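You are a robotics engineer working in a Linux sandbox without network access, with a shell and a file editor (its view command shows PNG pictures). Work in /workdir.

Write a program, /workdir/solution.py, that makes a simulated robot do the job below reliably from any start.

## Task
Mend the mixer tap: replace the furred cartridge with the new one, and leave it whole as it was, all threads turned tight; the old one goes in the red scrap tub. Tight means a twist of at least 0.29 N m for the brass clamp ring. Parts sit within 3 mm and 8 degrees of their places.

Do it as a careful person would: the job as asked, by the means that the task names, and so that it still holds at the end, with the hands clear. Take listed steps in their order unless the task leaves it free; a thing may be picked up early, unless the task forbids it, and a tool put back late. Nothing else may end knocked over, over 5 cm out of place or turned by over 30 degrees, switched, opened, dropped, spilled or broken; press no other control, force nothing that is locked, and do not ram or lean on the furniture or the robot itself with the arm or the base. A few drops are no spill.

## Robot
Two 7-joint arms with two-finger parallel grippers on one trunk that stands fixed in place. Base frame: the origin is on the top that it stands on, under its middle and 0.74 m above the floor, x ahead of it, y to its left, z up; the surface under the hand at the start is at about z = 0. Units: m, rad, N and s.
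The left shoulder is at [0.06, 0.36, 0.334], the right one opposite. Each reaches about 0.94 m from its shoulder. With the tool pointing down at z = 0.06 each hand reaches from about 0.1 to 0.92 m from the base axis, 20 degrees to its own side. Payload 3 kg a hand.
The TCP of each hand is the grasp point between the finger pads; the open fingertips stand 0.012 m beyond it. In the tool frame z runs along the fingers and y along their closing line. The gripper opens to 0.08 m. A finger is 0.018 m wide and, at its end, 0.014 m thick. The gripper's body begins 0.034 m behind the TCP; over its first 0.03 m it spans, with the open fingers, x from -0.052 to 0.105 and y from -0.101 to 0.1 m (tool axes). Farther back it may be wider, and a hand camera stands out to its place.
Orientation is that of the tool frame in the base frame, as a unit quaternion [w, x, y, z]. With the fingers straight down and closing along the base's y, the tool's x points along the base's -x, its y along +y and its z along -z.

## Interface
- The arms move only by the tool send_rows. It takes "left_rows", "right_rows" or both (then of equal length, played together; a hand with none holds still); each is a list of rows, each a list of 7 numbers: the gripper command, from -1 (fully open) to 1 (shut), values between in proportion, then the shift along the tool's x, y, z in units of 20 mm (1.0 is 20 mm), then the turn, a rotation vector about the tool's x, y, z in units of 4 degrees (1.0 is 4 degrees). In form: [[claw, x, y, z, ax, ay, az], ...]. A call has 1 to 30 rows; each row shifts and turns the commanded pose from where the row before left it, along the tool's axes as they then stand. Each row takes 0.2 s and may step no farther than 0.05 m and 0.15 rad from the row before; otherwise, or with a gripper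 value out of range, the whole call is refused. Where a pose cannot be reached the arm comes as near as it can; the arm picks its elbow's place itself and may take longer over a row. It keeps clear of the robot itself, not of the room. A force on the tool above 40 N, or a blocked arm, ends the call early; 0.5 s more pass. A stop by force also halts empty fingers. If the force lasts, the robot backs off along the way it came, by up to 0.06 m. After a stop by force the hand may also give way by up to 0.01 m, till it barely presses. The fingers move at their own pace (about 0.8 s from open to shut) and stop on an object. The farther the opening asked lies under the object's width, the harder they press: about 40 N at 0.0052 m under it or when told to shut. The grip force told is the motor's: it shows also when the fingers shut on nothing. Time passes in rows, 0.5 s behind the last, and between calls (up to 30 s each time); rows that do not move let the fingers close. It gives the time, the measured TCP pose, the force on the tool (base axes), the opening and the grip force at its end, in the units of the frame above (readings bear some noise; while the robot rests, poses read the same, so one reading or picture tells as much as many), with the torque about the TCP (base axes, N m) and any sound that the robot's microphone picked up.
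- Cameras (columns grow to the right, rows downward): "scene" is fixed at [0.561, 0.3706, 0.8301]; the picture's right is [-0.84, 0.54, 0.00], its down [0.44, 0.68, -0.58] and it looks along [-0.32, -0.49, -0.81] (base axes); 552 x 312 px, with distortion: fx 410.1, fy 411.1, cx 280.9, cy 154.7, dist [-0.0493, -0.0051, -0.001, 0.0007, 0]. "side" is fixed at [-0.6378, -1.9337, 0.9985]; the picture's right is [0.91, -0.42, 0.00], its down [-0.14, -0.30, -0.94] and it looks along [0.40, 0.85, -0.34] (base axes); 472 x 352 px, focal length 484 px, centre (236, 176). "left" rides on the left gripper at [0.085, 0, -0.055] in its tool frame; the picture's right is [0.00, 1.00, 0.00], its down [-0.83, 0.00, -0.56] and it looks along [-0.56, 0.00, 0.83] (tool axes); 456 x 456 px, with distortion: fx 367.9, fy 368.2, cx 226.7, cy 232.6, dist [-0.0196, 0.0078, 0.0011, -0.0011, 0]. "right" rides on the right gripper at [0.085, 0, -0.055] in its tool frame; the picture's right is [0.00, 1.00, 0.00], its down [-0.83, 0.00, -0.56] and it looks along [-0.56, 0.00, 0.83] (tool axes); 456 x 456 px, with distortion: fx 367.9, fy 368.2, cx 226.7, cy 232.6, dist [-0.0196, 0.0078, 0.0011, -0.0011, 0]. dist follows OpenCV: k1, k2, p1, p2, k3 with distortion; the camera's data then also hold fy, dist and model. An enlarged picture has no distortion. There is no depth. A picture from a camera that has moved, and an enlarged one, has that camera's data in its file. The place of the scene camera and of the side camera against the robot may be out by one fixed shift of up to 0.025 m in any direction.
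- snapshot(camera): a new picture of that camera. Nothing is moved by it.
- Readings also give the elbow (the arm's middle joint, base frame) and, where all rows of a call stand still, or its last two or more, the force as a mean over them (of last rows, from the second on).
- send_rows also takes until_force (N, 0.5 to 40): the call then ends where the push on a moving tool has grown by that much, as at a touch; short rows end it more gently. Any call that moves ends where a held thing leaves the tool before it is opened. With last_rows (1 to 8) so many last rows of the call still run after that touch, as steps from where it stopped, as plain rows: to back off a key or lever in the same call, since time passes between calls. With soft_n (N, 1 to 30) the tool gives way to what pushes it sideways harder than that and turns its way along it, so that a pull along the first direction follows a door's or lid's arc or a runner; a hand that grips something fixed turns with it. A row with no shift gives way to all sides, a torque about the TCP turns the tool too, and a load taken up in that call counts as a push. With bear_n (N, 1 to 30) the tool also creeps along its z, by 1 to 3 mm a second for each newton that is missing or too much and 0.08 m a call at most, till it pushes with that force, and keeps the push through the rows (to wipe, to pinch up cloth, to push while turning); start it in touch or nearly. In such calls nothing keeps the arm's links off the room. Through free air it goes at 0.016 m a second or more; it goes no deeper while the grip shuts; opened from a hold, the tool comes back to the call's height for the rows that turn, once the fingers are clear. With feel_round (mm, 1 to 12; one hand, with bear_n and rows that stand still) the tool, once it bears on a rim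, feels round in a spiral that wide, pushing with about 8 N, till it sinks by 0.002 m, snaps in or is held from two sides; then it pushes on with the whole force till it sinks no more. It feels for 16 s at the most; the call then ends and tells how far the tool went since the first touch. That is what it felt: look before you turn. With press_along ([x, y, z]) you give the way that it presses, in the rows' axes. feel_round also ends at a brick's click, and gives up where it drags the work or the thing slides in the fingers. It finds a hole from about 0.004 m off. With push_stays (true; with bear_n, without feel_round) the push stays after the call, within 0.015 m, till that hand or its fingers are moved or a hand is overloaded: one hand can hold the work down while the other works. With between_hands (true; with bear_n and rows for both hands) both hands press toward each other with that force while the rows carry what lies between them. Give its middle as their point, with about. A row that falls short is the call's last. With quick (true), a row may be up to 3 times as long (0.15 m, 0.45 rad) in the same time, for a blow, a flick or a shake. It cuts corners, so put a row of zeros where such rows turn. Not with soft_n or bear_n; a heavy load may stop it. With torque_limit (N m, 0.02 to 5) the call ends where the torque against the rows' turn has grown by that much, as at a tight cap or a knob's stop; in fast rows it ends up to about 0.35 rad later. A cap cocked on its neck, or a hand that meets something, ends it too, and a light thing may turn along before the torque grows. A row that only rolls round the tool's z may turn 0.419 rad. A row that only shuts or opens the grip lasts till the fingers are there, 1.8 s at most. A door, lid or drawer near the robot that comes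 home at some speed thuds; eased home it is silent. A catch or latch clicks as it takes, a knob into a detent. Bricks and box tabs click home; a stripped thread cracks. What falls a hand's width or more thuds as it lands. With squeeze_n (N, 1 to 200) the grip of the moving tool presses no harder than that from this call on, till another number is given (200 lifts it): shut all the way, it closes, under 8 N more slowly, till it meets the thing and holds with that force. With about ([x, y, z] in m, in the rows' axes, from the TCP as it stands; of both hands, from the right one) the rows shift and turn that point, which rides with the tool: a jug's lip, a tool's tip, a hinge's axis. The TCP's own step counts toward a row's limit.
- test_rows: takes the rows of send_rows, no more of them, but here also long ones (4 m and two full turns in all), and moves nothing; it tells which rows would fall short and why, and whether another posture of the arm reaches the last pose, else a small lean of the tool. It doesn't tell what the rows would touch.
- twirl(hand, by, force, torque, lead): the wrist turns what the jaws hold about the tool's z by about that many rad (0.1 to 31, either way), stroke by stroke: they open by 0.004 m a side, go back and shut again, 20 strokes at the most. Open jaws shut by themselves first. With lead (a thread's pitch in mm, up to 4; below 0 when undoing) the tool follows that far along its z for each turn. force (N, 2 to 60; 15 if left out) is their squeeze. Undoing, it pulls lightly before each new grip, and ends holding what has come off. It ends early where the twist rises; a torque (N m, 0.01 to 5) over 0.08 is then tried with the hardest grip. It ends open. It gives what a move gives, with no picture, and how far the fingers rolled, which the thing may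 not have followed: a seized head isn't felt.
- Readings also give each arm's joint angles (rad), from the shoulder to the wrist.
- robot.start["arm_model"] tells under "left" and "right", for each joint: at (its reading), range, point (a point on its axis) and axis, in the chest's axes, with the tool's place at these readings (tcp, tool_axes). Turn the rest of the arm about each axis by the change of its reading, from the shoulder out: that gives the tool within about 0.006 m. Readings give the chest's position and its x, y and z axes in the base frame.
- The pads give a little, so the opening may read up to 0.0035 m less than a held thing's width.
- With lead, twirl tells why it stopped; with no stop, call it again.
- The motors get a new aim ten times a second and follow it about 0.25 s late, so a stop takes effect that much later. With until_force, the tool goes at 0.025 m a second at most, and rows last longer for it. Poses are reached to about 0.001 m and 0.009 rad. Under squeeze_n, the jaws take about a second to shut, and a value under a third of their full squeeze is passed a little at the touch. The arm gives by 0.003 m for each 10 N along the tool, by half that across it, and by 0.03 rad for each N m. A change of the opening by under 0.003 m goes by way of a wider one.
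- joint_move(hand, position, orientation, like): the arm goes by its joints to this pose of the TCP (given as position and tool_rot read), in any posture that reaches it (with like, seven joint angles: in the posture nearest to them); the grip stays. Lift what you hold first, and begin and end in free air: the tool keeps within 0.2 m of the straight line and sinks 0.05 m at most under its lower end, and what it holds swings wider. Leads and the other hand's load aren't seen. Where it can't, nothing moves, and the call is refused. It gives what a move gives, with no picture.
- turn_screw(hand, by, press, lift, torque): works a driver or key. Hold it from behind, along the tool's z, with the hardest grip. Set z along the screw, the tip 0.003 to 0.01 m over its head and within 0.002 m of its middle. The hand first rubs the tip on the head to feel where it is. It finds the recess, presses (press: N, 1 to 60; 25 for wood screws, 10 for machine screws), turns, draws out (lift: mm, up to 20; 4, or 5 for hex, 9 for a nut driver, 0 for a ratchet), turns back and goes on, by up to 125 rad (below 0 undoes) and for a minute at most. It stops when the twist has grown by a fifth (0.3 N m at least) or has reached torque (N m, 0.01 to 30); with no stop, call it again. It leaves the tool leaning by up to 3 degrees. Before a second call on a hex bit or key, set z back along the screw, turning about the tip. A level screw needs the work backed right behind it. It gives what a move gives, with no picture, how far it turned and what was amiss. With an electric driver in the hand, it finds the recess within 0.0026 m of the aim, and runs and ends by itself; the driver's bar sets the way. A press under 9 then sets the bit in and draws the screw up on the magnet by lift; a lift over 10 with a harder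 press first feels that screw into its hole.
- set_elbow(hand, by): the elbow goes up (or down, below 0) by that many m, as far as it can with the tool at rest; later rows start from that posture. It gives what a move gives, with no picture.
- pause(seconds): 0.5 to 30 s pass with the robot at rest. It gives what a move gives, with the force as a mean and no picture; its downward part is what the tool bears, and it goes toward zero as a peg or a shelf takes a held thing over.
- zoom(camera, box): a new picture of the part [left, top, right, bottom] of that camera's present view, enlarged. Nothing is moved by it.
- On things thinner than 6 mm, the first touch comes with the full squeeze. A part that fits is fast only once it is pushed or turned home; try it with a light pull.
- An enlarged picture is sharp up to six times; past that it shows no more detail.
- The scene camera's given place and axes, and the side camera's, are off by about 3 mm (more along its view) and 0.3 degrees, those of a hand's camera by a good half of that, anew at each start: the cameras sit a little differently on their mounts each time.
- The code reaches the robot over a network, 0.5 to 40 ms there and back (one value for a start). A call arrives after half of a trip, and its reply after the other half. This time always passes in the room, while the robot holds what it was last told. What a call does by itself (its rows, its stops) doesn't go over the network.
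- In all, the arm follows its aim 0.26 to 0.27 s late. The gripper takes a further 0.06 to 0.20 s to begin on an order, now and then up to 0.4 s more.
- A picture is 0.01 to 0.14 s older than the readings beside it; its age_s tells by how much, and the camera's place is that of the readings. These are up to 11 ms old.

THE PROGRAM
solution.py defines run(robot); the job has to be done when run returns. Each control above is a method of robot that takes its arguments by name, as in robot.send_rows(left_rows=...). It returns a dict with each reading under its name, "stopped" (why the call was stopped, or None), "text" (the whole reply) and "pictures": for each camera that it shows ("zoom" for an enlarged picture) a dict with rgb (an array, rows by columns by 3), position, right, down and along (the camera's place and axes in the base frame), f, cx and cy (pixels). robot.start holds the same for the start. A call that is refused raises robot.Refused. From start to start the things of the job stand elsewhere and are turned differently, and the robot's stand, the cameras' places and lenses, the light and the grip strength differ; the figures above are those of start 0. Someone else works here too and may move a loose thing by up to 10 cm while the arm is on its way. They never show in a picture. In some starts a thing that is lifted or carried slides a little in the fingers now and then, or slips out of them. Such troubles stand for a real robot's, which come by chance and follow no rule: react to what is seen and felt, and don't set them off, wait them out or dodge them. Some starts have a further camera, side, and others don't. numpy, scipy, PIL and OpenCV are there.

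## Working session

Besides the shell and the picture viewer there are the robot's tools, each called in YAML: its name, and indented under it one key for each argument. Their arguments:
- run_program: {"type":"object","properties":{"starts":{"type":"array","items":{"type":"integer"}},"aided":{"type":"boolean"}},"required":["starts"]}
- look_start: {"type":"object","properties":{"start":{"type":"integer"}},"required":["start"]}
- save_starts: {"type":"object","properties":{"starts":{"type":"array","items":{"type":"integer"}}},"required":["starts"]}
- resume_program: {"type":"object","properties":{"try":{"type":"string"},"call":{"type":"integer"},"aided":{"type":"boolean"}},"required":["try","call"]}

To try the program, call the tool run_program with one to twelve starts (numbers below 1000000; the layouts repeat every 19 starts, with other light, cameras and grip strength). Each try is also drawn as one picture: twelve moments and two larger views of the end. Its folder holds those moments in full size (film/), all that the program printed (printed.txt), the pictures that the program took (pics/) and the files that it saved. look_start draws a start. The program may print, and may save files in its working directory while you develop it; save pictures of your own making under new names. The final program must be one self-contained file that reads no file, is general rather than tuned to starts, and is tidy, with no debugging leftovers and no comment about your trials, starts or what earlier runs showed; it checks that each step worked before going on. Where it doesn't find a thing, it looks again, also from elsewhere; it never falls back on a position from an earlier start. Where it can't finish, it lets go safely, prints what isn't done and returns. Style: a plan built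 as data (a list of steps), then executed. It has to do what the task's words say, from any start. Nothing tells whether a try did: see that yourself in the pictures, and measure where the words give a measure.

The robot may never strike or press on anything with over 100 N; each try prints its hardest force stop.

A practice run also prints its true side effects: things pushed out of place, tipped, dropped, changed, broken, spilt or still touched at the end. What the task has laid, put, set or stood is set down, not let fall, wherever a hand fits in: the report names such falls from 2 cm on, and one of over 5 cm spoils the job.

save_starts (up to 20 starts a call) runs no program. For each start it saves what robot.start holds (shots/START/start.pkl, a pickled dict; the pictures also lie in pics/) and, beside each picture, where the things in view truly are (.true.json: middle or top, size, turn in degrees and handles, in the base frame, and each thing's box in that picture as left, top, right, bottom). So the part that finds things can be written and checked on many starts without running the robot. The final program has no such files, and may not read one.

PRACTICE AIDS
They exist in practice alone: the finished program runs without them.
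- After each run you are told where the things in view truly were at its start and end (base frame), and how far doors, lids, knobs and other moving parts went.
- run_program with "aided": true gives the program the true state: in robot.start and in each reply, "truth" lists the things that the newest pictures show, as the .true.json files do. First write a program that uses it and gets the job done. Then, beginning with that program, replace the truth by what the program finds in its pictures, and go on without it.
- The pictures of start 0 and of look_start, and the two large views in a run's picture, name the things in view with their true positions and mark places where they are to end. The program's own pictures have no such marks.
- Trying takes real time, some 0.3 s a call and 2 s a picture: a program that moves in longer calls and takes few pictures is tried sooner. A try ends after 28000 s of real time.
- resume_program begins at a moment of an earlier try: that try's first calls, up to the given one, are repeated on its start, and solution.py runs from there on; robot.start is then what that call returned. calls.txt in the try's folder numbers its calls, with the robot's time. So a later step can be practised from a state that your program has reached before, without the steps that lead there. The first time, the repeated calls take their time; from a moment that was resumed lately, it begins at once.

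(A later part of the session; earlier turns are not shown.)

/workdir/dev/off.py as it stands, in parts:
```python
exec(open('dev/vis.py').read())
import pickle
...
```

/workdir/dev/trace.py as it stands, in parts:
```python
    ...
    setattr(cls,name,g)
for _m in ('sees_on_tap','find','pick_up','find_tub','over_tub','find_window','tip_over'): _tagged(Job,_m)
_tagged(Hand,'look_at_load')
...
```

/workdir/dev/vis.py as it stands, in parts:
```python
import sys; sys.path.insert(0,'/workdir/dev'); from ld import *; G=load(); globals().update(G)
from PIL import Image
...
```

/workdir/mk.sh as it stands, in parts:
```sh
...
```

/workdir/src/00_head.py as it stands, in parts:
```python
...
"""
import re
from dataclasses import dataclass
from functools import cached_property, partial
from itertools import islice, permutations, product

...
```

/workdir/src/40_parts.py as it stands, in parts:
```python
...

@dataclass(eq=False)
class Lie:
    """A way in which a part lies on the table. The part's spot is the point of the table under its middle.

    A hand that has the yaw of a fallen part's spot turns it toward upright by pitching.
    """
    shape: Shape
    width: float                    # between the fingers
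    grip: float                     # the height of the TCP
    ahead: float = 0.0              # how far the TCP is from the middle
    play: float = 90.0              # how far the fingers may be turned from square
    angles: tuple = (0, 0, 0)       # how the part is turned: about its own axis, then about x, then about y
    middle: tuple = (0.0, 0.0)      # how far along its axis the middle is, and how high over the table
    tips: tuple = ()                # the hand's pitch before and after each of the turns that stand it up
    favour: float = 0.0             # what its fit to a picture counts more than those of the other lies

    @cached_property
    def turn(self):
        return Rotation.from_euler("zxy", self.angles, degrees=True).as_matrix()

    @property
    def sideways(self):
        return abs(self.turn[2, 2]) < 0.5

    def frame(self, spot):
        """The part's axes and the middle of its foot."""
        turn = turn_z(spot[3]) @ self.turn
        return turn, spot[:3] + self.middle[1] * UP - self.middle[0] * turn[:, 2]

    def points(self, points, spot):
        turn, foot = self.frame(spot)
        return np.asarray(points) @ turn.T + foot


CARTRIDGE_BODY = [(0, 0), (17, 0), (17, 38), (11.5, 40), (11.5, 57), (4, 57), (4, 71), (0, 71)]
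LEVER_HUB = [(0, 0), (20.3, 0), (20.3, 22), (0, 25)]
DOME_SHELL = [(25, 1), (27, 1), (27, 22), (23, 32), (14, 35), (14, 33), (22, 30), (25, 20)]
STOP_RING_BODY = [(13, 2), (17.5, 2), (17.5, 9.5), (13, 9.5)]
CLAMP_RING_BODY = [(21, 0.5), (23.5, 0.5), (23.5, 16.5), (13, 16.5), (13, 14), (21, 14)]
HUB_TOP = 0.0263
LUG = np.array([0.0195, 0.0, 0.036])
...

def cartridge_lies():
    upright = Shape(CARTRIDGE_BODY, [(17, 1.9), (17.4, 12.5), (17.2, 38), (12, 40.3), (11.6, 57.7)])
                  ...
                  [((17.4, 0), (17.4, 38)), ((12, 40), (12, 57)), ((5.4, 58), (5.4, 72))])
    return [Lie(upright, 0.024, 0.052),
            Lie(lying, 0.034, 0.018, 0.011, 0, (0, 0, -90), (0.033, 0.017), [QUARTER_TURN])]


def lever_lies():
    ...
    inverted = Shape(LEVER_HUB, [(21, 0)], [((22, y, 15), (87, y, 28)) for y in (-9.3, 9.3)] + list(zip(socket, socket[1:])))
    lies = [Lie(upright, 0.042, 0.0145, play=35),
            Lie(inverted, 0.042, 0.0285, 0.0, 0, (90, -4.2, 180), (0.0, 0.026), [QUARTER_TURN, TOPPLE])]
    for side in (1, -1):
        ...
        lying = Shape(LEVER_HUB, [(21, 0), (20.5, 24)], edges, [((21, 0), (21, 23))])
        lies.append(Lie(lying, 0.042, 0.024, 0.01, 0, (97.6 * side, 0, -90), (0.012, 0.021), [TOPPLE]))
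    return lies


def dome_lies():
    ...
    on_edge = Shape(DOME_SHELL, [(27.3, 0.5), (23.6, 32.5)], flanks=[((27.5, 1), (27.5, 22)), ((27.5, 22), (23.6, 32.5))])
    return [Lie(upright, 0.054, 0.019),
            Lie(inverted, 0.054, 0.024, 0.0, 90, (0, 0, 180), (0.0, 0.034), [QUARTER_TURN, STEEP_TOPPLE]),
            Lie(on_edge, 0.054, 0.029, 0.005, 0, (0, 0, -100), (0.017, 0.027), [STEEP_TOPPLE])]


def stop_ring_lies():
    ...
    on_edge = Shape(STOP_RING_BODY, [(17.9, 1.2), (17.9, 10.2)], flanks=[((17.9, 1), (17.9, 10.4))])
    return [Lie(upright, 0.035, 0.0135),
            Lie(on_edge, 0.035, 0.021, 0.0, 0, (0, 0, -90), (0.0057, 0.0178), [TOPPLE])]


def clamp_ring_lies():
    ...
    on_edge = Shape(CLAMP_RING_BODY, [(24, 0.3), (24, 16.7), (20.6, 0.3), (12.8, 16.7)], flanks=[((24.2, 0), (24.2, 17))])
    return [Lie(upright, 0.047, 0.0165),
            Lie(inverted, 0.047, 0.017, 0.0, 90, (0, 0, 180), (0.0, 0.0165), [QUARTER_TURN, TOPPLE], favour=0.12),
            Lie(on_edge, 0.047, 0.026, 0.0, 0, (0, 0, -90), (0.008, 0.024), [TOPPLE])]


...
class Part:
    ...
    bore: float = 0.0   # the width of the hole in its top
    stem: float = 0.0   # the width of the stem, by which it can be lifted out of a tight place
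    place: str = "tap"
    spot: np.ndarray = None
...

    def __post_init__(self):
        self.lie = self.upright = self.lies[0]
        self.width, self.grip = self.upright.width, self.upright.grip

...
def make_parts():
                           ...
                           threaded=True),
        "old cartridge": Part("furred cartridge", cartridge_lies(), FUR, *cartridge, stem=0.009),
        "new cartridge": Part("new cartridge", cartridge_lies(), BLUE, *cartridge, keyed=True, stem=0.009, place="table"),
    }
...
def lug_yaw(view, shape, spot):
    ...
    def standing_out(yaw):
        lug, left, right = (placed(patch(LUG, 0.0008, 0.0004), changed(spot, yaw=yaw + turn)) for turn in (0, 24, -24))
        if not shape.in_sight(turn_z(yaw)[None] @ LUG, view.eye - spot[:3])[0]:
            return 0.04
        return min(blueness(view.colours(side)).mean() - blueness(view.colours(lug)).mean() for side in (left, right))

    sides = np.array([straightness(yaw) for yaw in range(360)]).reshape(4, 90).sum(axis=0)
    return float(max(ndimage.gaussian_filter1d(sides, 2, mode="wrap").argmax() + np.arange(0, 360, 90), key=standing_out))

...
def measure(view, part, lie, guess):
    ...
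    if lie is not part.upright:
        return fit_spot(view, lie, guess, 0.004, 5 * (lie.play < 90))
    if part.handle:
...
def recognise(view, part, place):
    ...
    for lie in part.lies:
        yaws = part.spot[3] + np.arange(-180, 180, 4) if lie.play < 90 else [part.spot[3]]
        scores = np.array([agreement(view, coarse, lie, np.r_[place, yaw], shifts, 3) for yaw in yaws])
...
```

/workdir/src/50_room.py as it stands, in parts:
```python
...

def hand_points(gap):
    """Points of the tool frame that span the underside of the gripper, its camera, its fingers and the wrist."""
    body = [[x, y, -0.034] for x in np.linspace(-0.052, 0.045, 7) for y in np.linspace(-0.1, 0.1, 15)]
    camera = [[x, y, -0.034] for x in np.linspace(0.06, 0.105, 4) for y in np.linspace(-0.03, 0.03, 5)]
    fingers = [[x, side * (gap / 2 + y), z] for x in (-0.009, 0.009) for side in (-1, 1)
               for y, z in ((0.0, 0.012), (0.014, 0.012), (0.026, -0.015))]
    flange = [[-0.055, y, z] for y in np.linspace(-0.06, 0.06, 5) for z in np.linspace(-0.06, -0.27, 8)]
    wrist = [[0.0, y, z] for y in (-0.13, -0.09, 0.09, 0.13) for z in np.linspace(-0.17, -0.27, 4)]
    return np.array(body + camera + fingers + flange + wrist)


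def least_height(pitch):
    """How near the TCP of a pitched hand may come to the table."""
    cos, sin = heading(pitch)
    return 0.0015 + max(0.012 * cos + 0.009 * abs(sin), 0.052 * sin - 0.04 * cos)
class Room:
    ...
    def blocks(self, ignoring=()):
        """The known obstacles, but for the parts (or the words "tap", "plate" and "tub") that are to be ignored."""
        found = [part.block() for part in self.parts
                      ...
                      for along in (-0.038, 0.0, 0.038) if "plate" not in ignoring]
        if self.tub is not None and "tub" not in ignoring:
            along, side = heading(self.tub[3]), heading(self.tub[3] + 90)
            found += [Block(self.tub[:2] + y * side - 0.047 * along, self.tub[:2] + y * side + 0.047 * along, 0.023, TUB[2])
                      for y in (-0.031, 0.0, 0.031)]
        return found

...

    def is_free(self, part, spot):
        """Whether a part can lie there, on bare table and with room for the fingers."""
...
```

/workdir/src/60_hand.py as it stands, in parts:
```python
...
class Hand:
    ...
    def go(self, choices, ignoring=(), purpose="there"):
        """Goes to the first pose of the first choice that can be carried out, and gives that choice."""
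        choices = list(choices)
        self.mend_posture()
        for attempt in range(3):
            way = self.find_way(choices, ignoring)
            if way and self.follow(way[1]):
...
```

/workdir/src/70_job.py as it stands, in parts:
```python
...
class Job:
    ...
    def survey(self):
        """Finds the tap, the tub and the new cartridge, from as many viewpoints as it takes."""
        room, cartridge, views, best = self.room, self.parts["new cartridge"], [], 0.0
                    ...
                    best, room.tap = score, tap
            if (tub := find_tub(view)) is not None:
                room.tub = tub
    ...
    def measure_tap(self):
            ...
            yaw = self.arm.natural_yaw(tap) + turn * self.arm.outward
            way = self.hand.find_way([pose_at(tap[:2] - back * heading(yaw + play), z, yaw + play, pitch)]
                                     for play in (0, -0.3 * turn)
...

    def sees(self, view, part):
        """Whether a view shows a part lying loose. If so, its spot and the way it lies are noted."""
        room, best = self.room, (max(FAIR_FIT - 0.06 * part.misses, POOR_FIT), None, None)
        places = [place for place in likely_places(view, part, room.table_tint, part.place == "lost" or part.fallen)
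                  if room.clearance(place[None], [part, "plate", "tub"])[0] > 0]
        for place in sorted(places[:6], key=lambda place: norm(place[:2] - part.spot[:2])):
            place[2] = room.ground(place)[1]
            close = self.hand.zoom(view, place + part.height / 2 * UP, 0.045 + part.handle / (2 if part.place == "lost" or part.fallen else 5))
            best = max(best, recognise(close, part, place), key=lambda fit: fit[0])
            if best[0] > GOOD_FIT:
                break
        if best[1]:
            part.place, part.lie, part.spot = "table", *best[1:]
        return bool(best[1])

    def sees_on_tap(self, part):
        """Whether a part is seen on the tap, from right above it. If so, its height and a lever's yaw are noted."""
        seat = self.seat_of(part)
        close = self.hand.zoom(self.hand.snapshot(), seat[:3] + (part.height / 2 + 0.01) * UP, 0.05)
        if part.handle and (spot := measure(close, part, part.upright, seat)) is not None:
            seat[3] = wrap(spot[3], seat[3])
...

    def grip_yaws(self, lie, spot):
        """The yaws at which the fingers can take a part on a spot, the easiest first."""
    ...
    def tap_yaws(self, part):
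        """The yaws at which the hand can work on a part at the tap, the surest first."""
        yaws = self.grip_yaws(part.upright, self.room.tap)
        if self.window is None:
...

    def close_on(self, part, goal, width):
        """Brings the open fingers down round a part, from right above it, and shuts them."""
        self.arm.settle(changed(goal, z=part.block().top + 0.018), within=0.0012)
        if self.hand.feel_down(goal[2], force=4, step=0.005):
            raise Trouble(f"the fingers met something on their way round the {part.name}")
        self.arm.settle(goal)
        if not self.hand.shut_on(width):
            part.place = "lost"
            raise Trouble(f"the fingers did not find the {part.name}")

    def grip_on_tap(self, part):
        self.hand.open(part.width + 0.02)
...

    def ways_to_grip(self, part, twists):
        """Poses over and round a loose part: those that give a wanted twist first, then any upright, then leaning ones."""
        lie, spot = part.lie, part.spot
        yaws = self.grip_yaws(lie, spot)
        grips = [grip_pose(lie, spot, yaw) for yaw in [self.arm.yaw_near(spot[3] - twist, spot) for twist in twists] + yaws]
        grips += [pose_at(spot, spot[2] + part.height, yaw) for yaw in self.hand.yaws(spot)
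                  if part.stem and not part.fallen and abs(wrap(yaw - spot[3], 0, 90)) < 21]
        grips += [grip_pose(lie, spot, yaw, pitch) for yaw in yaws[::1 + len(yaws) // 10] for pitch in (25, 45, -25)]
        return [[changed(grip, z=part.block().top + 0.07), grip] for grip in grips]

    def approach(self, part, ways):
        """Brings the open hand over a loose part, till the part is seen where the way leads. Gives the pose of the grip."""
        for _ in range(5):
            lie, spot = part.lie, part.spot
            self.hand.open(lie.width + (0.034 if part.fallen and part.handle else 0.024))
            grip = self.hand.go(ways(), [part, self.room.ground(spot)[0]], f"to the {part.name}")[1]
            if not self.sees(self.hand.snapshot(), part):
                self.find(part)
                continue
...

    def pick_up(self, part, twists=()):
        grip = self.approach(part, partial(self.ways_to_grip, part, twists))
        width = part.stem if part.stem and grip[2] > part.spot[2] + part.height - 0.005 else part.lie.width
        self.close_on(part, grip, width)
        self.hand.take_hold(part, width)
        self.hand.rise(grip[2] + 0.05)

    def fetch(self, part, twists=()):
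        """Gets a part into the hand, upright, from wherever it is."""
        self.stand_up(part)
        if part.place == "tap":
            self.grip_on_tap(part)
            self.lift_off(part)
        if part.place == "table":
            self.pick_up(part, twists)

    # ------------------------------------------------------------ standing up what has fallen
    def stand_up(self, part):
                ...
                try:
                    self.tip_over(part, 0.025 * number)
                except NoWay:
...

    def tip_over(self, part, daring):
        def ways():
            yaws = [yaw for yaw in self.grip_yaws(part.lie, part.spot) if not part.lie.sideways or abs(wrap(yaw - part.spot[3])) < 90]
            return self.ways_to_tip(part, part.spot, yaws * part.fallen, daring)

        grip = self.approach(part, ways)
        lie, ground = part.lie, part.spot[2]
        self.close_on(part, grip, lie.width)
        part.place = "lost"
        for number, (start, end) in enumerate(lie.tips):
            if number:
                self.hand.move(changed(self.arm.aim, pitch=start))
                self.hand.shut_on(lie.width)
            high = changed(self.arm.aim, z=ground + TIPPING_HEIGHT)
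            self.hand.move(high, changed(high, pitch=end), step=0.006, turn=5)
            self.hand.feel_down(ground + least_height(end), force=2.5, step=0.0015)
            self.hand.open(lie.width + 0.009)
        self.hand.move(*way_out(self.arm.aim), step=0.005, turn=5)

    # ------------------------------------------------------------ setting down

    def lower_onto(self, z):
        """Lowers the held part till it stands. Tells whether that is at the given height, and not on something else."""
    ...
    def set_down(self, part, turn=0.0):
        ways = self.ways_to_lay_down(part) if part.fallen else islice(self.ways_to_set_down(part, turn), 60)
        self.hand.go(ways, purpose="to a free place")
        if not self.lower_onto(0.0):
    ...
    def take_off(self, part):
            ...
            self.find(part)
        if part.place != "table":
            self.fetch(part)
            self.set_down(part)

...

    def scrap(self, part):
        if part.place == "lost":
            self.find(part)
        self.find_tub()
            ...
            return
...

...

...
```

```bash
cd /workdir && cat > /tmp/l.py <<'E'
exec(open('dev/vis.py').read())
import os,pickle
L=[]
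for run in sorted(os.listdir('runs')):
    if not os.path.exists(f'runs/{run}/pics.pkl') or run<'017': continue
    try: P=pics(run)
    except Exception as e: print(run,e); continue
    for r in P:
        if r['kind']=='zoom' and 'new cartridge' in r['tag'] and r['tag'].split()[0] in('find','pick_up') and 'new cartridge' in r['tr']:
            t=r['tr']['new cartridge']
            if t.get('tilt',0)<3 and t['centre'][2]<0.06:
                v=View(r['pic'],r['mount']); s=tspot(r,'new cartridge')
                if v.shows(s[:3]+0.03*UP,100): L.append((run,r['n'],r['pic'],r['mount'],s))
print(len(L)); pickle.dump(L,open('/tmp/L.pkl','wb'))
E
python3 /tmp/l.py; cat > /tmp/l2.py <<'E'
exec(open('dev/vis.py').read())
import pickle
L=pickle.load(open('/tmp/L.pkl','rb')); part=PARTS['new cartridge']; ims=[]
for run,n,pic,mount,s in L:
    v=View(pic,mount); spot=fit_spot(v,part.upright,s,0.005); y=lug_yaw(v,part.upright.shape,spot)
    rel=wrap(s[3]-bearing(v.eye-s[:3])); el=np.degrees(np.arctan2(v.eye[2]-0.036,norm((v.eye-s[:3])[:2])))
    if abs(wrap(y-s[3]))>4:
        print(run,n,'err',round(wrap(y-s[3])),'rel',round(rel),'el',round(el),'dist',round(norm(v.eye-s[:3]),2))
        im=v.rgb.astype(np.uint8).copy()
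        for yy,c in((s[3],(0,255,0)),(y,(255,0,0))): cv2.circle(im,tuple(np.int32(v.project(placed(LUG,changed(spot,yaw=yy))))),14,c,1)
        ims.append(im)
mont(ims[:12],4,400)
E
python3 /tmp/l2.py
```

```text
99
022_start26 209 err -90 rel -79 el 63 dist 0.22
025_start7 191 err -90 rel -79 el 63 dist 0.22
029_start4 872 err -180 rel -114 el 63 dist 0.22
029_start4 884 err -180 rel -116 el 63 dist 0.22
029_start4 896 err -180 rel -116 el 63 dist 0.22
029_start4 911 err -180 rel -116 el 63 dist 0.22
029_start4 923 err -180 rel -116 el 63 dist 0.22
029_start4 938 err -180 rel -117 el 63 dist 0.22
029_start4 950 err -180 rel -116 el 63 dist 0.22
029_start4 962 err -180 rel -116 el 63 dist 0.22
029_start4 977 err -180 rel -117 el 63 dist 0.22
029_start4 989 err -180 rel -116 el 63 dist 0.22
029_start4 1004 err -180 rel -116 el 63 dist 0.22
029_start4 1016 err -180 rel -116 el 63 dist 0.22
029_start4 1028 err -180 rel -116 el 63 dist 0.22
```

View /tmp/m.png

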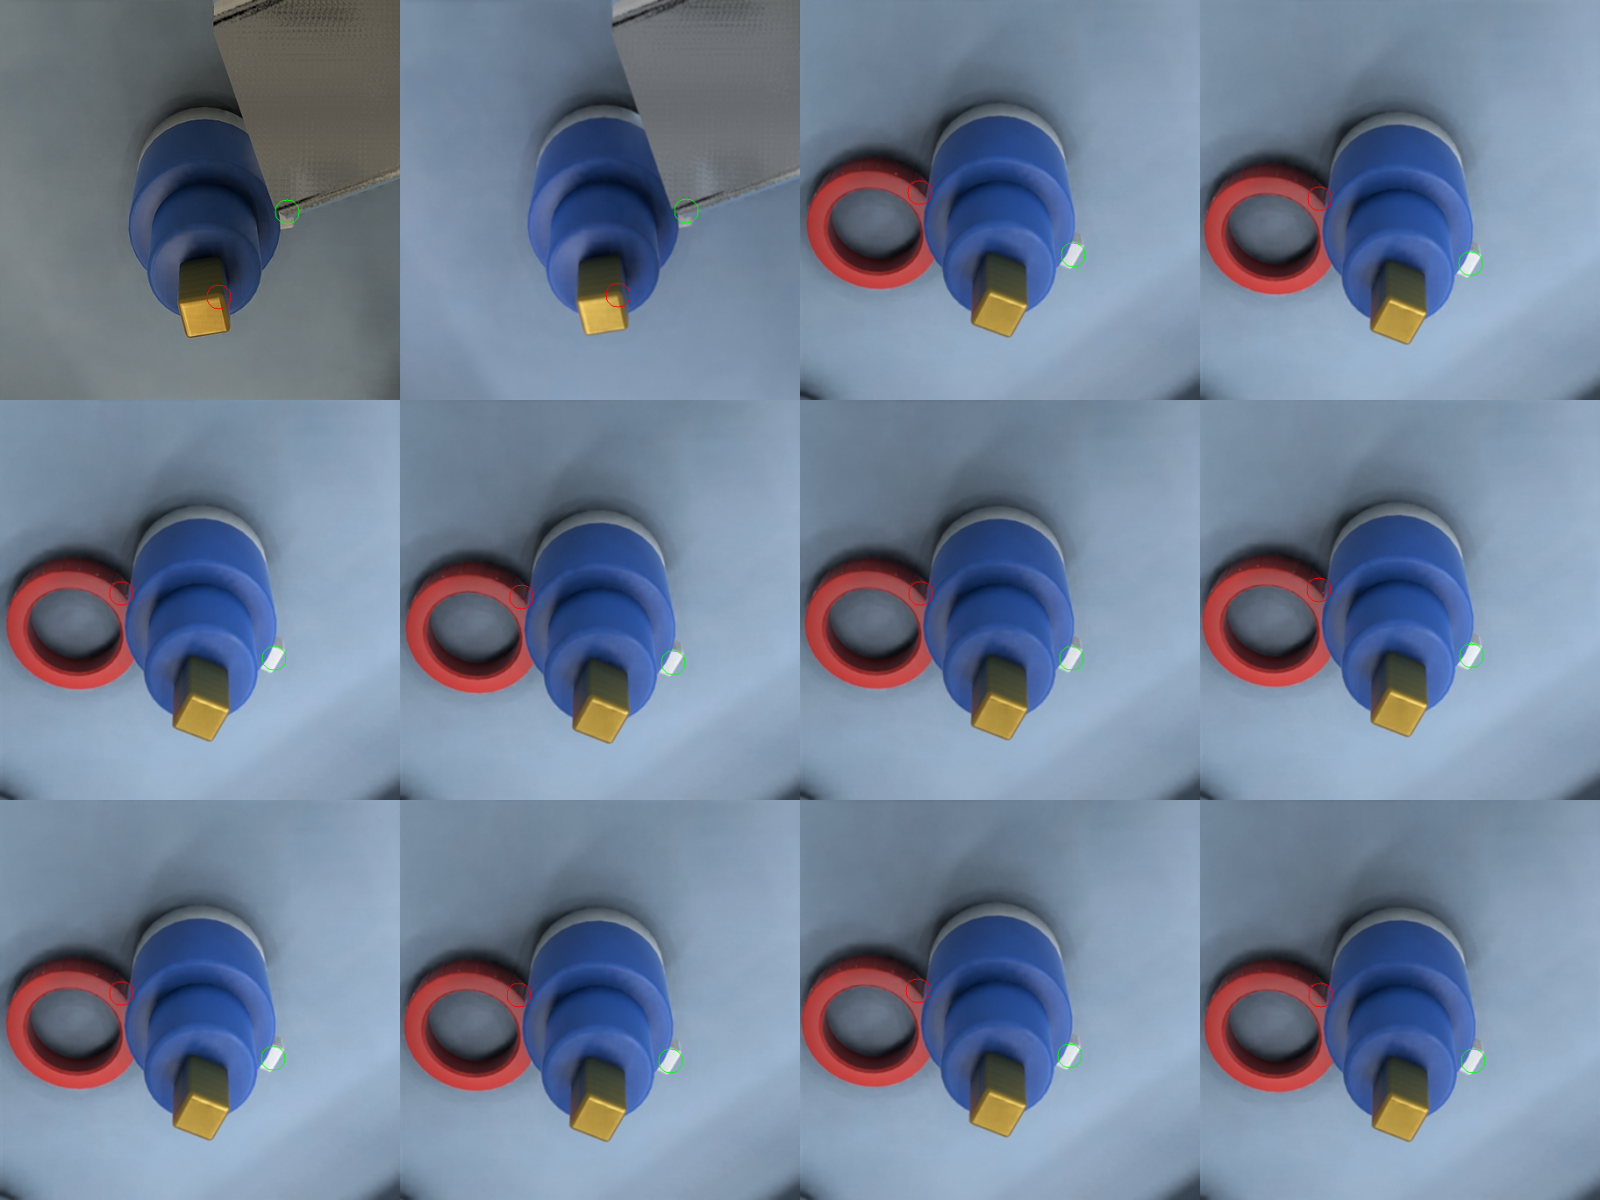

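```bash
cd /workdir && grep -E 'recognise red|MOVED' runs/029_start4/log.txt | cut -c1-250; cat > /tmp/l3.py <<'E'
exec(open('dev/vis.py').read())
import pickle
L=pickle.load(open('/tmp/L.pkl','rb')); part=PARTS['new cartridge']; shape=part.upright.shape
def pale(rgb): return log_rgb(rgb).min(axis=0)
def m1(l,s): return blueness(s).mean()-blueness(l).mean()
def m2(l,s): return pale(l).mean()-pale(s).mean()
def m3(l,s): return min(m1(l,s),m2(l,s))
def m4(l,s): return m1(l,s)-np.maximum(redness(l).mean()-0.25,0)*3
def m5(l,s): return (m1(l,s)+m2(l,s))/2-np.maximum(redness(l).mean()-0.25,0)*3
R=[]
for run,n,pic,mount,s in L:
    v=View(pic,mount); spot=fit_spot(v,part.upright,s,0.005)
    for k in range(4):
        yaw=s[3]+90*k
        lug,left,right=(v.colours(placed(patch(LUG,0.0008,0.0004),changed(spot,yaw=yaw+t))) for t in (0,24,-24))
        vis=shape.in_sight(turn_z(yaw)[None]@LUG,v.eye-spot[:3])[0]
        if vis: R.append((k,run,n,[min(m(lug,left),m(lug,right)) for m in (m1,m2,m3,m4,m5)],tint(lug).mean(axis=(0,1)),wrap(yaw-bearing(v.eye-s[:3]))))
        elif k==0: print('hidden',run,n,end='; ')
A=np.array([r[3] for r in R if r[0]==0]); B=np.array([r[3] for r in R if r[0]])
print(); print(np.percentile(A,[0,3,10,50],axis=0)); print(np.percentile(B,[100,97,90,50],axis=0))
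for r in R:
    if r[0]==0 and r[3][4]<0.15 or r[0] and r[3][4]>0.02: print(r[0],r[1],r[2],np.array(r[3]),r[4],round(r[5]))
E
python3 /tmp/l3.py
```

```text
[698 180s] MOVED red stop ring [0.01, -0.2, 0.126] -> [0.131, -0.076, 0.005] 88.0 tilt 0
[699 180s] recognise red stop ring at [0.3291 0.0146] score 0.33 lie 1 [0.3353 0.0025 0.004  5.4275] was [ 0.2996  0.1016  0.     -1.8336] true [0.131, -0.076, 0.005] (array([ 0.131, -0.076,  0.   , -2.   ]), 0)
[700 180s] recognise red stop ring at [0.2541 0.0086] score 0.36 lie 1 [ 0.2411 -0.007   0.004  -9.7225] was [ 0.2996  0.1016  0.     -1.8336] true [0.131, -0.076, 0.005] (array([ 0.131, -0.076,  0.   , -2.   ]), 0)
[701 180s] recognise red stop ring at [ 0.2616 -0.1219] score 0.28 lie 1 [ 0.2465 -0.1017  0.      9.0553] was [ 0.2996  0.1016  0.     -1.8336] true [0.131, -0.076, 0.005] (array([ 0.131, -0.076,  0.   , -2.   ]), 0)
[706 186s] recognise red stop ring at [0.3266 0.0151] score 0.62 lie 1 [ 0.3371 -0.0012  0.004   6.2775] was [ 0.2996  0.1016  0.     -1.8336] true [0.131, -0.076, 0.005] (array([ 0.131, -0.076,  0.   , -2.   ]), 0)
hidden 021_start16 347; hidden 025_start7 186; hidden 029_start35 365; hidden 029_start35 380; 
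[[-0.02 -0.07 -0.07 -0.02  0.01]
 [ 0.15  0.19  0.15  0.15  0.19]
 [ 0.17  0.3   0.17  0.17  0.23]
 [ 0.2   0.54  0.2   0.2   0.37]]
[[ 0.34  0.52  0.01  0.02  0.15]
 [ 0.22  0.08  0.01  0.01  0.04]
 [ 0.01  0.02  0.    0.01  0.01]
 [-0.01 -0.1  -0.11 -0.04 -0.06]]
2 022_start22 212 [-0.01  0.09 -0.01 -0.01  0.04] [-0.14  0.09] -125
0 022_start26 209 [-0.02 -0.07 -0.07 -0.02  0.01] [ 0.01 -0.08] -79
0 025_start7 191 [-0.01  0.03 -0.01 -0.01  0.01] [-0.06  0.04] -79
1 027_start1 349 [-0.    0.04 -0.   -0.    0.02] [-0.14  0.12] -164
3 029_start23 273 [-0.21  0.52 -0.21 -0.21  0.15] [-0.16  0.11] -125
2 029_start4 878 [0.01 0.08 0.01 0.01 0.04] [-0.15  0.15] -115
2 029_start4 890 [0.01 0.07 0.01 0.01 0.04] [-0.15  0.14] -114
2 029_start4 905 [0.01 0.07 0.01 0.01 0.04] [-0.15  0.14] -115
2 029_start4 917 [0.01 0.07 0.01 0.01 0.04] [-0.15  0.14] -115
2 029_start4 929 [0.01 0.07 0.01 0.01 0.04] [-0.15  0.15] -114
2 029_start4 944 [0.01 0.08 0.01 0.01 0.04] [-0.15  0.14] -114
2 029_start4 956 [0.01 0.07 0.01 0.01 0.04] [-0.15  0.14] -114
2 029_start4 971 [0.01 0.07 0.01 0.01 0.04] [-0.15  0.14] -114
2 029_start4 983 [0.01 0.08 0.01 0.01 0.05] [-0.15  0.14] -115
2 029_start4 995 [0.01 0.08 0.01 0.01 0.05] [-0.15  0.14] -115
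2 029_start4 1010 [0.01 0.07 0.01 0.01 0.04] [-0.15  0.14] -114
2 029_start4 1022 [0.01 0.08 0.01 0.01 0.04] [-0.15  0.14] -115
```

```bash
cd /workdir && rm -rf src_029 && cp -r src src_029 && cat > /tmp/e.py <<'E'
import sys; sys.path.insert(0,'/workdir/dev'); from ed import *
# ---- parts
s=open('/workdir/src/40_parts.py').read()
a=s.index('@dataclass(eq=False)\nclass Lie:'); b=s.index('    @cached_property\n    def turn')
s=s[:a]+'''@dataclass(eq=False)
class Hold:
    """A place where the fingers can take a part."""
    width: float                    # between the fingers
    height: float                   # of the TCP
    ahead: float = 0.0              # how far the TCP is from the part's spot
    play: float = 90.0              # how far the fingers may be turned from square
    spare: float = 0.024            # how much wider they are opened
    turn: float = 0.0               # the hand's yaw less the spot's, when the fingers are square

    def pose(self, spot, yaw, pitch=0.0):
        z = spot[2] + max(self.height, least_height(pitch))
        return pose_at(spot[:2] + self.ahead * heading(spot[3]), z, yaw, pitch)


@dataclass(eq=False)
class Lie:
    """A way in which a part lies on the table. The part's spot is the point of the table under its middle.

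    A hand that has the yaw of a fallen part's spot turns it toward upright by pitching.
    """
    shape: Shape
    holds: list                     # the proper one first, then those for tight places
    angles: tuple = (0, 0, 0)       # how the part is turned: about its own axis, then about x, then about y
    middle: tuple = (0.0, 0.0)      # how far along its axis the middle is, and how high over the table
    tips: tuple = ()                # the hand's pitch before and after each of the turns that stand it up
    favour: float = 0.0             # what its fit to a picture counts more than those of the other lies

    @property
    def directed(self):
        return self.holds[0].play < 90

'''+s[b:]
open('/workdir/src/40_parts.py','w').write(s)
f='40_parts'
sub(f,'''    return [Lie(upright, 0.024, 0.052),
            Lie(lying, 0.034, 0.018, 0.011, 0, (0, 0, -90), (0.033, 0.017), [QUARTER_TURN])]''',
'''    holds = [Hold(0.034, 0.018, 0.011, 30), Hold(0.034, 0.018, 0.011, 0, 0.01), Hold(0.024, 0.018, -0.018, 0, 0.01),
             Hold(0.01, 0.018, -0.038, 20, 0.014)]
    return [Lie(upright, [Hold(0.024, 0.052), Hold(0.01, 0.073)]),
            Lie(lying, holds, (0, 0, -90), (0.033, 0.017), [QUARTER_TURN])]''')
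sub(f,'''    lies = [Lie(upright, 0.042, 0.0145, play=35),
            Lie(inverted, 0.042, 0.0285, 0.0, 0, (90, -4.2, 180), (0.0, 0.026), [QUARTER_TURN, TOPPLE])]''',
'''    lies = [Lie(upright, [Hold(0.042, 0.0145, play=35), Hold(0.019, 0.024, 0.05, 0, 0.012)]),
            Lie(inverted, [Hold(0.042, 0.0285, 0.0, 0, 0.034), Hold(0.042, 0.0285, spare=0.014)],
                (90, -4.2, 180), (0.0, 0.026), [QUARTER_TURN, TOPPLE])]''')
sub(f,'''        lies.append(Lie(lying, 0.042, 0.024, 0.01, 0, (97.6 * side, 0, -90), (0.012, 0.021), [TOPPLE]))''',
'''        lies.append(Lie(lying, [Hold(0.042, 0.024, 0.01, 0, 0.034), Hold(0.025, 0.028, 0.0, 20, 0.02, 90)],
                        (97.6 * side, 0, -90), (0.012, 0.021), [TOPPLE]))''')
sub(f,'''    return [Lie(upright, 0.054, 0.019),
            Lie(inverted, 0.054, 0.024, 0.0, 90, (0, 0, 180), (0.0, 0.034), [QUARTER_TURN, STEEP_TOPPLE]),
            Lie(on_edge, 0.054, 0.029, 0.005, 0, (0, 0, -100), (0.017, 0.027), [STEEP_TOPPLE])]''',
'''    return [Lie(upright, round_holds(0.054, 0.019)),
            Lie(inverted, round_holds(0.054, 0.024), (0, 0, 180), (0.0, 0.034), [QUARTER_TURN, STEEP_TOPPLE]),
            Lie(on_edge, [Hold(0.054, 0.029, 0.005, 10)], (0, 0, -100), (0.017, 0.027), [STEEP_TOPPLE])]''')
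sub(f,'''    return [Lie(upright, 0.035, 0.0135),
            Lie(on_edge, 0.035, 0.021, 0.0, 0, (0, 0, -90), (0.0057, 0.0178), [TOPPLE])]''',
'''    return [Lie(upright, round_holds(0.035, 0.0135)),
            Lie(on_edge, [Hold(0.035, 0.021, 0.0, 10), Hold(0.009, 0.028, 0.0, 30, 0.024, 90)],
                (0, 0, -90), (0.0057, 0.0178), [TOPPLE])]''')
sub(f,'''    return [Lie(upright, 0.047, 0.0165),
            Lie(inverted, 0.047, 0.017, 0.0, 90, (0, 0, 180), (0.0, 0.0165), [QUARTER_TURN, TOPPLE], favour=0.12),
            Lie(on_edge, 0.047, 0.026, 0.0, 0, (0, 0, -90), (0.008, 0.024), [TOPPLE])]''',
'''    return [Lie(upright, round_holds(0.047, 0.0165)),
            Lie(inverted, round_holds(0.047, 0.017), (0, 0, 180), (0.0, 0.0165), [QUARTER_TURN, TOPPLE], favour=0.12),
            Lie(on_edge, [Hold(0.047, 0.026, 0.0, 10), Hold(0.016, 0.04, 0.0, 30, 0.024, 90)],
                (0, 0, -90), (0.008, 0.024), [TOPPLE])]''')
sub(f,'''def cartridge_lies():''','''def round_holds(width, height):
    return [Hold(width, height), Hold(width, height, spare=0.01)]


def cartridge_lies():''')
sub(f,"    stem: float = 0.0   # the width of the stem, by which it can be lifted out of a tight place\n","")
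sub(f,"        self.width, self.grip = self.upright.width, self.upright.grip","        self.hold = self.upright.holds[0]\n        self.width, self.grip = self.hold.width, self.hold.height")
sub(f,", *cartridge, stem=0.009),",", *cartridge),")
sub(f,"keyed=True, stem=0.009, place","keyed=True, place")
sub(f,"5 * (lie.play < 90)","5 * lie.directed")
sub(f,"if lie.play < 90 else","if lie.directed else")
sub(f,'''        lug, left, right = (placed(patch(LUG, 0.0008, 0.0004), changed(spot, yaw=yaw + turn)) for turn in (0, 24, -24))
        if not shape.in_sight(turn_z(yaw)[None] @ LUG, view.eye - spot[:3])[0]:
            return 0.04
        return min(blueness(view.colours(side)).mean() - blueness(view.colours(lug)).mean() for side in (left, right))
''','''        if not shape.in_sight(turn_z(yaw)[None] @ LUG, view.eye - spot[:3])[0]:
            return 0.05
        lug, *sides = (view.colours(placed(patch(LUG, 0.0008, 0.0004), changed(spot, yaw=yaw + turn))).mean(axis=(0, 1))
                       for turn in (0, 24, -24))
        return min(min(blueness(side) - blueness(lug), log_rgb(lug).min() - log_rgb(side).min()) for side in sides)
''')
# ---- room
f='50_room'
subdef(f,'hand_points','''
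def hand_points(gap):
    """Points of the tool frame that span the underside of the gripper, its camera, its fingers and the wrist."""
    span = np.linspace(-0.101, 0.101, 16)
    palm = [[x, y, z] for x, z in ((-0.033, -0.052), (-0.024, -0.035), (-0.008, -0.035), (0.008, -0.035), (0.024, -0.035),
                                   (0.033, -0.052), (0.033, -0.095)) for y in span]
    mount = [[x, y, -0.034] for x in np.linspace(-0.052, 0.105, 13) for y in np.linspace(-0.02, 0.02, 4)]
    camera = [[0.105, y, -0.08] for y in (-0.02, 0.0, 0.02)]
    fingers = [[x, side * (gap / 2 + y), z] for x in (-0.009, 0.0, 0.009) for side in (-1, 1)
               for y, z in ((0.0, 0.012), (0.014, 0.012), (0.02, -0.003), (0.026, -0.015))]
    flange = [[-0.055, y, z] for y in np.linspace(-0.06, 0.06, 5) for z in np.linspace(-0.09, -0.27, 7)]
    wrist = [[0.0, y, z] for y in (-0.13, -0.09, 0.09, 0.13) for z in np.linspace(-0.17, -0.27, 4)]
    return np.array(palm + mount + camera + fingers + flange + wrist)
''')
sub(f,'''        if self.tub is not None and "tub" not in ignoring:
            along, side = heading(self.tub[3]), heading(self.tub[3] + 90)
            found += [Block(self.tub[:2] + y * side - 0.047 * along, self.tub[:2] + y * side + 0.047 * along, 0.023, TUB[2])
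                      for y in (-0.031, 0.0, 0.031)]
''','''        if self.tub is not None:
            corners = placed([(-0.06, -0.045, 0), (0.06, -0.045, 0), (0.06, 0.045, 0), (-0.06, 0.045, 0)], self.tub)[:, :2]
            found += [Block(*wall, 0.007, TUB[2]) for wall in zip(corners, np.roll(corners, 1, axis=0))]
            if "tub" not in ignoring:
                found.append(Block(*placed([(-0.02, 0, 0), (0.02, 0, 0)], self.tub)[:, :2], 0.045, TUB_FLOOR))
''')
sub(f,'''"""The known obstacles, but for the parts (or the words "tap", "plate" and "tub") that are to be ignored."""''',
'''"""The known obstacles, but for those to be ignored: parts, the "tap", its "plate" or the floor of the "tub"."""''')
E
python3 /tmp/e.py && grep -n "import\|lie\.\(width\|grip\|play\|ahead\)\|grip_pose\|\.stem" src/*.py | grep -v "^src/00"
```

```text
src/70_job.py:13:def grip_pose(lie, spot, yaw, pitch=0.0):
src/70_job.py:14:    return pose_at(spot[:2] + lie.ahead * heading(spot[3]), spot[2] + max(lie.grip, least_height(pitch)), yaw, pitch)
src/70_job.py:143:        yaws = self.hand.yaws(spot) if lie.play else [self.arm.yaw_near(spot[3] + turn, spot) for turn in (0, 180)]
src/70_job.py:144:        if lie.play < 90:
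src/70_job.py:145:            yaws = [yaw for yaw in yaws if abs(wrap(yaw - spot[3], 0, 180)) < lie.play + 1]
src/70_job.py:172:        self.close_on(part, grip_pose(part.upright, part.spot, self.arm.aim[3]), part.width)
src/70_job.py:189:        grips = [grip_pose(lie, spot, yaw) for yaw in [self.arm.yaw_near(spot[3] - twist, spot) for twist in twists] + yaws]
src/70_job.py:191:                  if part.stem and not part.fallen and abs(wrap(yaw - spot[3], 0, 90)) < 21]
src/70_job.py:192:        grips += [grip_pose(lie, spot, yaw, pitch) for yaw in yaws[::1 + len(yaws) // 10] for pitch in (25, 45, -25)]
src/70_job.py:199:            self.hand.open(lie.width + (0.034 if part.fallen and part.handle else 0.024))
src/70_job.py:204:            shift, turn = part.spot - spot, abs(wrap(part.spot[3] - spot[3])) * (part.keyed or lie.play < 90)
src/70_job.py:206:                return grip + (*shift[:3], wrap(shift[3]) * (lie.play == 0), 0, 0)
src/70_job.py:211:        width = part.stem if part.stem and grip[2] > part.spot[2] + part.height - 0.005 else part.lie.width
src/70_job.py:249:            grip = grip_pose(part.lie, spot, yaw, part.lie.tips[0][0])
src/70_job.py:265:        self.close_on(part, grip, lie.width)
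src/70_job.py:270:                self.hand.shut_on(lie.width)
src/70_job.py:274:            self.hand.open(lie.width + 0.009)
src/70_job.py:327:            pose = self.hand.pose_for(place, self.arm.yaw_near(yaw - self.hand.twist * (part.lie.play < 90), place))
```

```bash
cd /workdir && cat > /tmp/e.py <<'E'
import sys; sys.path.insert(0,'/workdir/dev'); from ed import *
f='40_parts'
sub(f,'''        turn, foot = self.frame(spot)
        return np.asarray(points) @ turn.T + foot
''','''        turn, foot = self.frame(spot)
        return np.asarray(points) @ turn.T + foot

    def hinders(self, hold, spot, yaw, pitch):
        """Whether other places of the part than the hold are in the way of a leaning hand."""
        pose = hold.pose(spot, hold.square_yaw(spot, yaw), pitch)
        edges = self.points(np.concatenate([points for points, _ in self.shape.fixed]) / 1000, spot)
        x, y, z = ((edges - pose[:3]) @ axes(pose)).T
        return np.any((z < -0.031) & (x > -0.055) | (z < 0.012) & (abs(x) < 0.009) & (abs(y) > hold.width / 2 + 0.002))
''')
sub(f,'''        return pose_at(spot[:2] + self.ahead * heading(spot[3]), z, yaw, pitch)
''','''        return pose_at(spot[:2] + self.ahead * heading(spot[3]), z, yaw, pitch)

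    def square_yaw(self, spot, near):
        return wrap(spot[3] + self.turn, near, 180) if self.play < 90 else near
''')
f='60_hand'
subdef(f,'routes','''
    def level_way(self, *poses):
        """These poses at the lowest common height at which the way through them is clear; None if there is none."""
        for z in sorted({max(least, *(pose[2] for pose in poses)) for least in (0.15, OVER_TAP, 0.26, 0.34)}):
            way = [changed(pose, z=z) for pose in poses]
            known, strange = self.room.clearance(self.points(subdivide(way, 0.015, 8)))
            if known > 0.011 and (strange == 0 or z >= 0.26):
                return way
        return None

    def routes(self, goal):
        """Ways to a pose that clear the known obstacles: up, across (straight or by a hub) and down."""
        here = self.arm.aim
        if straight := self.level_way(here, goal):
            yield straight + [goal]
        for hub in HUBS:
            arrival, departure = (pose_at(hub, 0.0, pose[3]) for pose in (here, goal))
            if (first := self.level_way(here, arrival)) and (second := self.level_way(arrival, departure, goal)):
                yield first + second + [goal]
''')
subdef(f,'find_way','''
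    def clear_choices(self, choices, ignoring):
        """The choices (lists of poses) that are clear. Those near something unknown, or tight, come last."""
        doubtful = []
        for choice in choices:
            known, strange = self.room.clearance(self.points(subdivide(choice, 0.02, 8)), ignoring)
            if known > 0.01 and strange == 0:
                yield choice
            elif known > 0.002:
                doubtful.append((strange + 5 * max(0.01 - known, 0), choice))
        yield from (choice for _, choice in sorted(doubtful, key=lambda entry: entry[0]))

    def find_way(self, choices, ignoring=()):
        """The first choice that is clear and in reach, and the route to it; None if there is none."""
        for choice in self.clear_choices(choices, ignoring):
            play = [changed(choice[-1], yaw=choice[-1][3] + turn) for turn in (4, -4)]
            near = norm(choice[0][:2] - self.arm.aim[:2]) < 0.004 and abs(choice[0][3] - self.arm.aim[3]) < 6
            for route in [[choice[0]]] if near else self.routes(choice[0]):
                if not self.arm.rehearse(route + choice[1:] + play)[1]:
                    return choice, route
        return None
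''')
sub(f,'''        choices = list(choices)
        self.mend_posture()
        for attempt in range(3):
''','''        choices = list(islice(self.clear_choices(choices, ignoring), 80))
        self.mend_posture()
        for attempt in range(3 if choices else 0):
''')
subdef(f,'feel_down','''
    def feel(self, goal, force=3.0, step=0.001):
        """Goes straight to a pose, or till a touch. Tells whether it touched."""
        arrived = self.arm.move(goal, step=step, until_force=force)
        self.check_hold()
        return not arrived

    def feel_down(self, z, **options):
        return self.feel(changed(self.arm.aim, z=z), **options)
''')
f='70_job'
sub(f,'''def grip_pose(lie, spot, yaw, pitch=0.0):
    return pose_at(spot[:2] + lie.ahead * heading(spot[3]), spot[2] + max(lie.grip, least_height(pitch)), yaw, pitch)


''','')
subdef(f,'sees','''
    def sees(self, view, part):
        """Whether a view shows a part lying loose. If so, its spot and the way it lies are noted."""
        room, anyhow = self.room, part.place == "lost" or part.fallen
        if (tub := find_tub(view)) is not None and norm(tub[:2] - room.tub[:2]) > 0.015:
            room.tub = tub
        places = [place for place in likely_places(view, part, room.table_tint, anyhow) if room.admits(part, place)]
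        best = (max(FAIR_FIT - 0.06 * part.misses, POOR_FIT), None, None)
        for place in sorted(places[:6], key=lambda place: norm(place[:2] - part.spot[:2])):
            place[2] = room.ground(place)[1]
            close = self.hand.zoom(view, place + part.height / 2 * UP, 0.045 + part.handle / (2 if anyhow else 5))
            fit = recognise(close, part, place)
            if fit[0] > best[0] and room.admits(part, fit[2]):
                best = fit
            if best[0] > GOOD_FIT:
                break
        if best[1]:
            part.place, part.lie, part.spot = "table", *best[1:]
        return bool(best[1])
''')
subdef(f,'find_tub','''
    def look_for_tub(self):
        tubs = (find_tub(view) for view in self.hand.views(self.room.tub))
        self.room.tub = next((tub for tub in tubs if tub is not None), self.room.tub)
''')
subdef(f,'grip_yaws','''
    def grip_yaws(self, hold, spot):
        """The yaws at which the fingers can take a part on a spot, the easiest first."""
        if hold.play == 90:
            return self.hand.yaws(spot)
        turns = np.linspace(-hold.play, hold.play, 2 * int(np.ceil(hold.play / 10)) + 1)
        yaws = [(self.arm.yaw_near(spot[3] + hold.turn + half + turn, spot), turn) for half in (0, 180) for turn in turns]
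        return [yaw for yaw, _ in sorted(yaws, key=lambda pair: abs(pair[0] - self.arm.natural_yaw(spot)) + 2 * abs(pair[1]))]
''')
sub(f,"self.grip_yaws(part.upright, self.room.tap)","self.grip_yaws(part.hold, self.room.tap)")
subdef(f,'close_on','''
    def close_on(self, part, goal, width):
        """Brings the open fingers round a part, along their own direction, and shuts them."""
        self.arm.settle(drawn_back(goal, part.block().top + 0.018 - goal[2]), within=0.0012)
        if self.hand.feel(goal, force=4, step=0.005):
            raise Trouble(f"the fingers met something on their way round the {part.name}")
        self.arm.settle(goal)
        if not self.hand.shut_on(width):
            part.place = "lost"
            raise Trouble(f"the fingers did not find the {part.name}")
''')
sub(f,"grip_pose(part.upright, part.spot, self.arm.aim[3])","part.hold.pose(part.spot, self.arm.aim[3])")
subdef(f,'ways_to_grip','''
    def ways_to_grip(self, part, twists):
        """The holds of a loose part, each with poses over and round it: a wanted twist first, a leaning hand last."""
        lie, spot = part.lie, part.spot
        for pitches, hold in product(((0,), (25, -25, 45)), lie.holds):
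            wanted = [self.arm.yaw_near(spot[3] - twist, spot) for twist in twists if hold is part.hold and pitches == (0,)]
            grips = [hold.pose(spot, yaw, pitch) for yaw, pitch in product(wanted + self.grip_yaws(hold, spot), pitches)
                     if not (pitch and lie.hinders(hold, spot, yaw, pitch))]
            yield hold, [[drawn_back(grip, part.block().top + 0.07 - grip[2]), grip] for grip in grips]

    def reach_for(self, part, plans):
        """Goes over a loose part, open for the first hold to which there is a way. Gives that hold and its pose."""
        for hold, ways in plans:
            self.hand.open(hold.width + hold.spare)
            with suppress(NoWay):
                return hold, self.hand.go(ways, [part, self.room.ground(part.spot)[0]])[1]
        raise NoWay(f"no way to the {part.name}")
''')
subdef(f,'approach','''
    def approach(self, part, plans):
        """Reaches for a loose part till it is seen where the way leads. Gives the hold and its pose."""
        for _ in range(5):
            lie, spot = part.lie, part.spot
            hold, grip = self.reach_for(part, plans())
            if not self.sees(self.hand.snapshot(), part):
                self.find(part)
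                continue
            turn = wrap(part.spot[3] - spot[3]) * (part.keyed or lie.directed)
            if part.lie is lie and norm(part.spot[:3] - spot[:3]) < hold.spare / 3 and abs(turn) < 5:
                return hold, hold.pose(part.spot, grip[3] + turn * (hold is not part.hold), grip[4])
        raise Trouble(f"the {part.name} does not stay in one place")
''')
subdef(f,'pick_up','''
    def pick_up(self, part, twists=()):
        hold, grip = self.approach(part, partial(self.ways_to_grip, part, twists))
        self.close_on(part, grip, hold.width)
        if part.lie.sideways:
            yaw = part.spot[3] + grip[3] - hold.square_yaw(part.spot, grip[3])
            part.spot = np.r_[grip[:2] - hold.ahead * heading(yaw), part.spot[2], yaw]
        self.hand.take_hold(part, hold.width)
        self.hand.move(drawn_back(grip, 0.012), step=0.004)
        self.hand.move(drawn_back(grip, 0.05), step=0.015)
''')
subdef(f,'fetch','''
    def fetch(self, part, twists=()):
        """Gets a part into the hand, from the tap or from the table."""
        if part.place == "tap":
            self.grip_on_tap(part)
            self.lift_off(part)
        if part.place == "table":
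            self.pick_up(part, twists)
''')
sub(f,"grip = grip_pose(part.lie, spot, yaw, part.lie.tips[0][0])\n            way = [changed(grip, z=spot[2] + 0.11), grip]",
      "grip = part.lie.holds[0].pose(spot, yaw, part.lie.tips[0][0])\n            way = [drawn_back(grip, 0.09), grip]")
subdef(f,'tip_over','''
    def tip_over(self, part, daring):
        def plans():
            lie, spot = part.lie, part.spot
            turns = (0,) if lie.sideways else (0, 180)
            yaws = [self.arm.yaw_near(spot[3] + turn, spot) for turn in turns] if lie.directed else self.hand.yaws(spot)
            yield lie.holds[0], self.ways_to_tip(part, spot, yaws * part.fallen, daring)

        hold, grip = self.approach(part, plans)
        ground = part.spot[2]
        self.close_on(part, grip, hold.width)
        part.place = "lost"
        for number, (start, end) in enumerate(part.lie.tips):
            if number:
                self.hand.move(changed(self.arm.aim, pitch=start))
                self.hand.shut_on(hold.width)
            high = changed(self.arm.aim, z=ground + TIPPING_HEIGHT)
            self.hand.move(high, changed(high, pitch=end), step=0.006, turn=5)
            self.hand.feel_down(ground + least_height(end), force=2.5, step=0.0015)
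            self.hand.open(hold.width + 0.009)
        self.hand.move(*way_out(self.arm.aim), step=0.005, turn=5)
''')
sub(f,"self.hand.twist * (part.lie.play < 90)","self.hand.twist * part.lie.directed")
sub(f,'''        ways = self.ways_to_lay_down(part) if part.fallen else islice(self.ways_to_set_down(part, turn), 60)
''','''        ways = chain(islice(self.ways_to_lay_down(part), 40 * part.fallen), islice(self.ways_to_set_down(part, turn), 60))
''')
sub(f,'''        if part.place != "table":
            self.fetch(part)
''','''        if part.place != "table" or self.room.ground(part.spot)[0] != "table":
            self.fetch(part)
''')
subdef(f,'scrap','''
    def scrap(self, part):
        if part.place == "lost":
            self.find(part)
        self.look_for_tub()
        try:
            self.fetch(part)
        except NoWay:
            if self.room.ground(part.spot)[0] == "tub":
                return
            raise
        floors = placed([(along, 0.0, TUB_FLOOR) for along in (0.0, 0.015, -0.015)], self.room.tub)
        poses = [self.hand.pose_for(floor, yaw) for floor in floors for yaw in self.hand.yaws(floor)]
        try:
            self.hand.go(([changed(pose, z=pose[2] + 0.06), pose] for pose in poses), ["tub"], "to the tub")
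        except NoWay:
            self.set_down(part)
            raise
        if not (self.over_tub() and self.lower_onto(TUB_FLOOR) and self.over_tub()):
            raise Trouble("the tub is no longer in its place")
        self.let_go("tub", TUB_FLOOR)
''')
sub(f,"        self.fetch(part, twists)\n","        self.stand_up(part)\n        self.fetch(part, twists)\n")
sub('00_head',"import re\n","import re\nfrom contextlib import suppress\n")
sub('00_head',"import islice,","import chain, islice,")
sub('50_room','''    def is_free(self''','''    def admits(self, part, place):
        """Whether a part may have come to lie at a place."""
        known, strange = self.clearance(place[None, :3] * (1, 1, 0), [part, "plate", "tub"])
        return known > 0 and strange < 0.12

    def is_free(self''')
E
python3 /tmp/e.py && sed -i "s/'pick_up','find_tub','over_tub'/'pick_up','look_for_tub','over_tub'/" dev/trace.py && ./mk.sh trace && sed -n '/def over_tub/,/^$/p' src/70_job.py
```

```text
1921 solution.py
    def over_tub(self):
        """Whether the tub's floor is seen under the held part."""
        spot = np.r_[self.arm.pose[:2], TUB_FLOOR, self.arm.aim[3]]
        points = placed([(-0.03, 0, 0), (-0.015, 0.026, 0), (-0.015, -0.026, 0)], spot)
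        return bool(np.all(redness(self.hand.snapshot().colours(points)) > 0.25))
```

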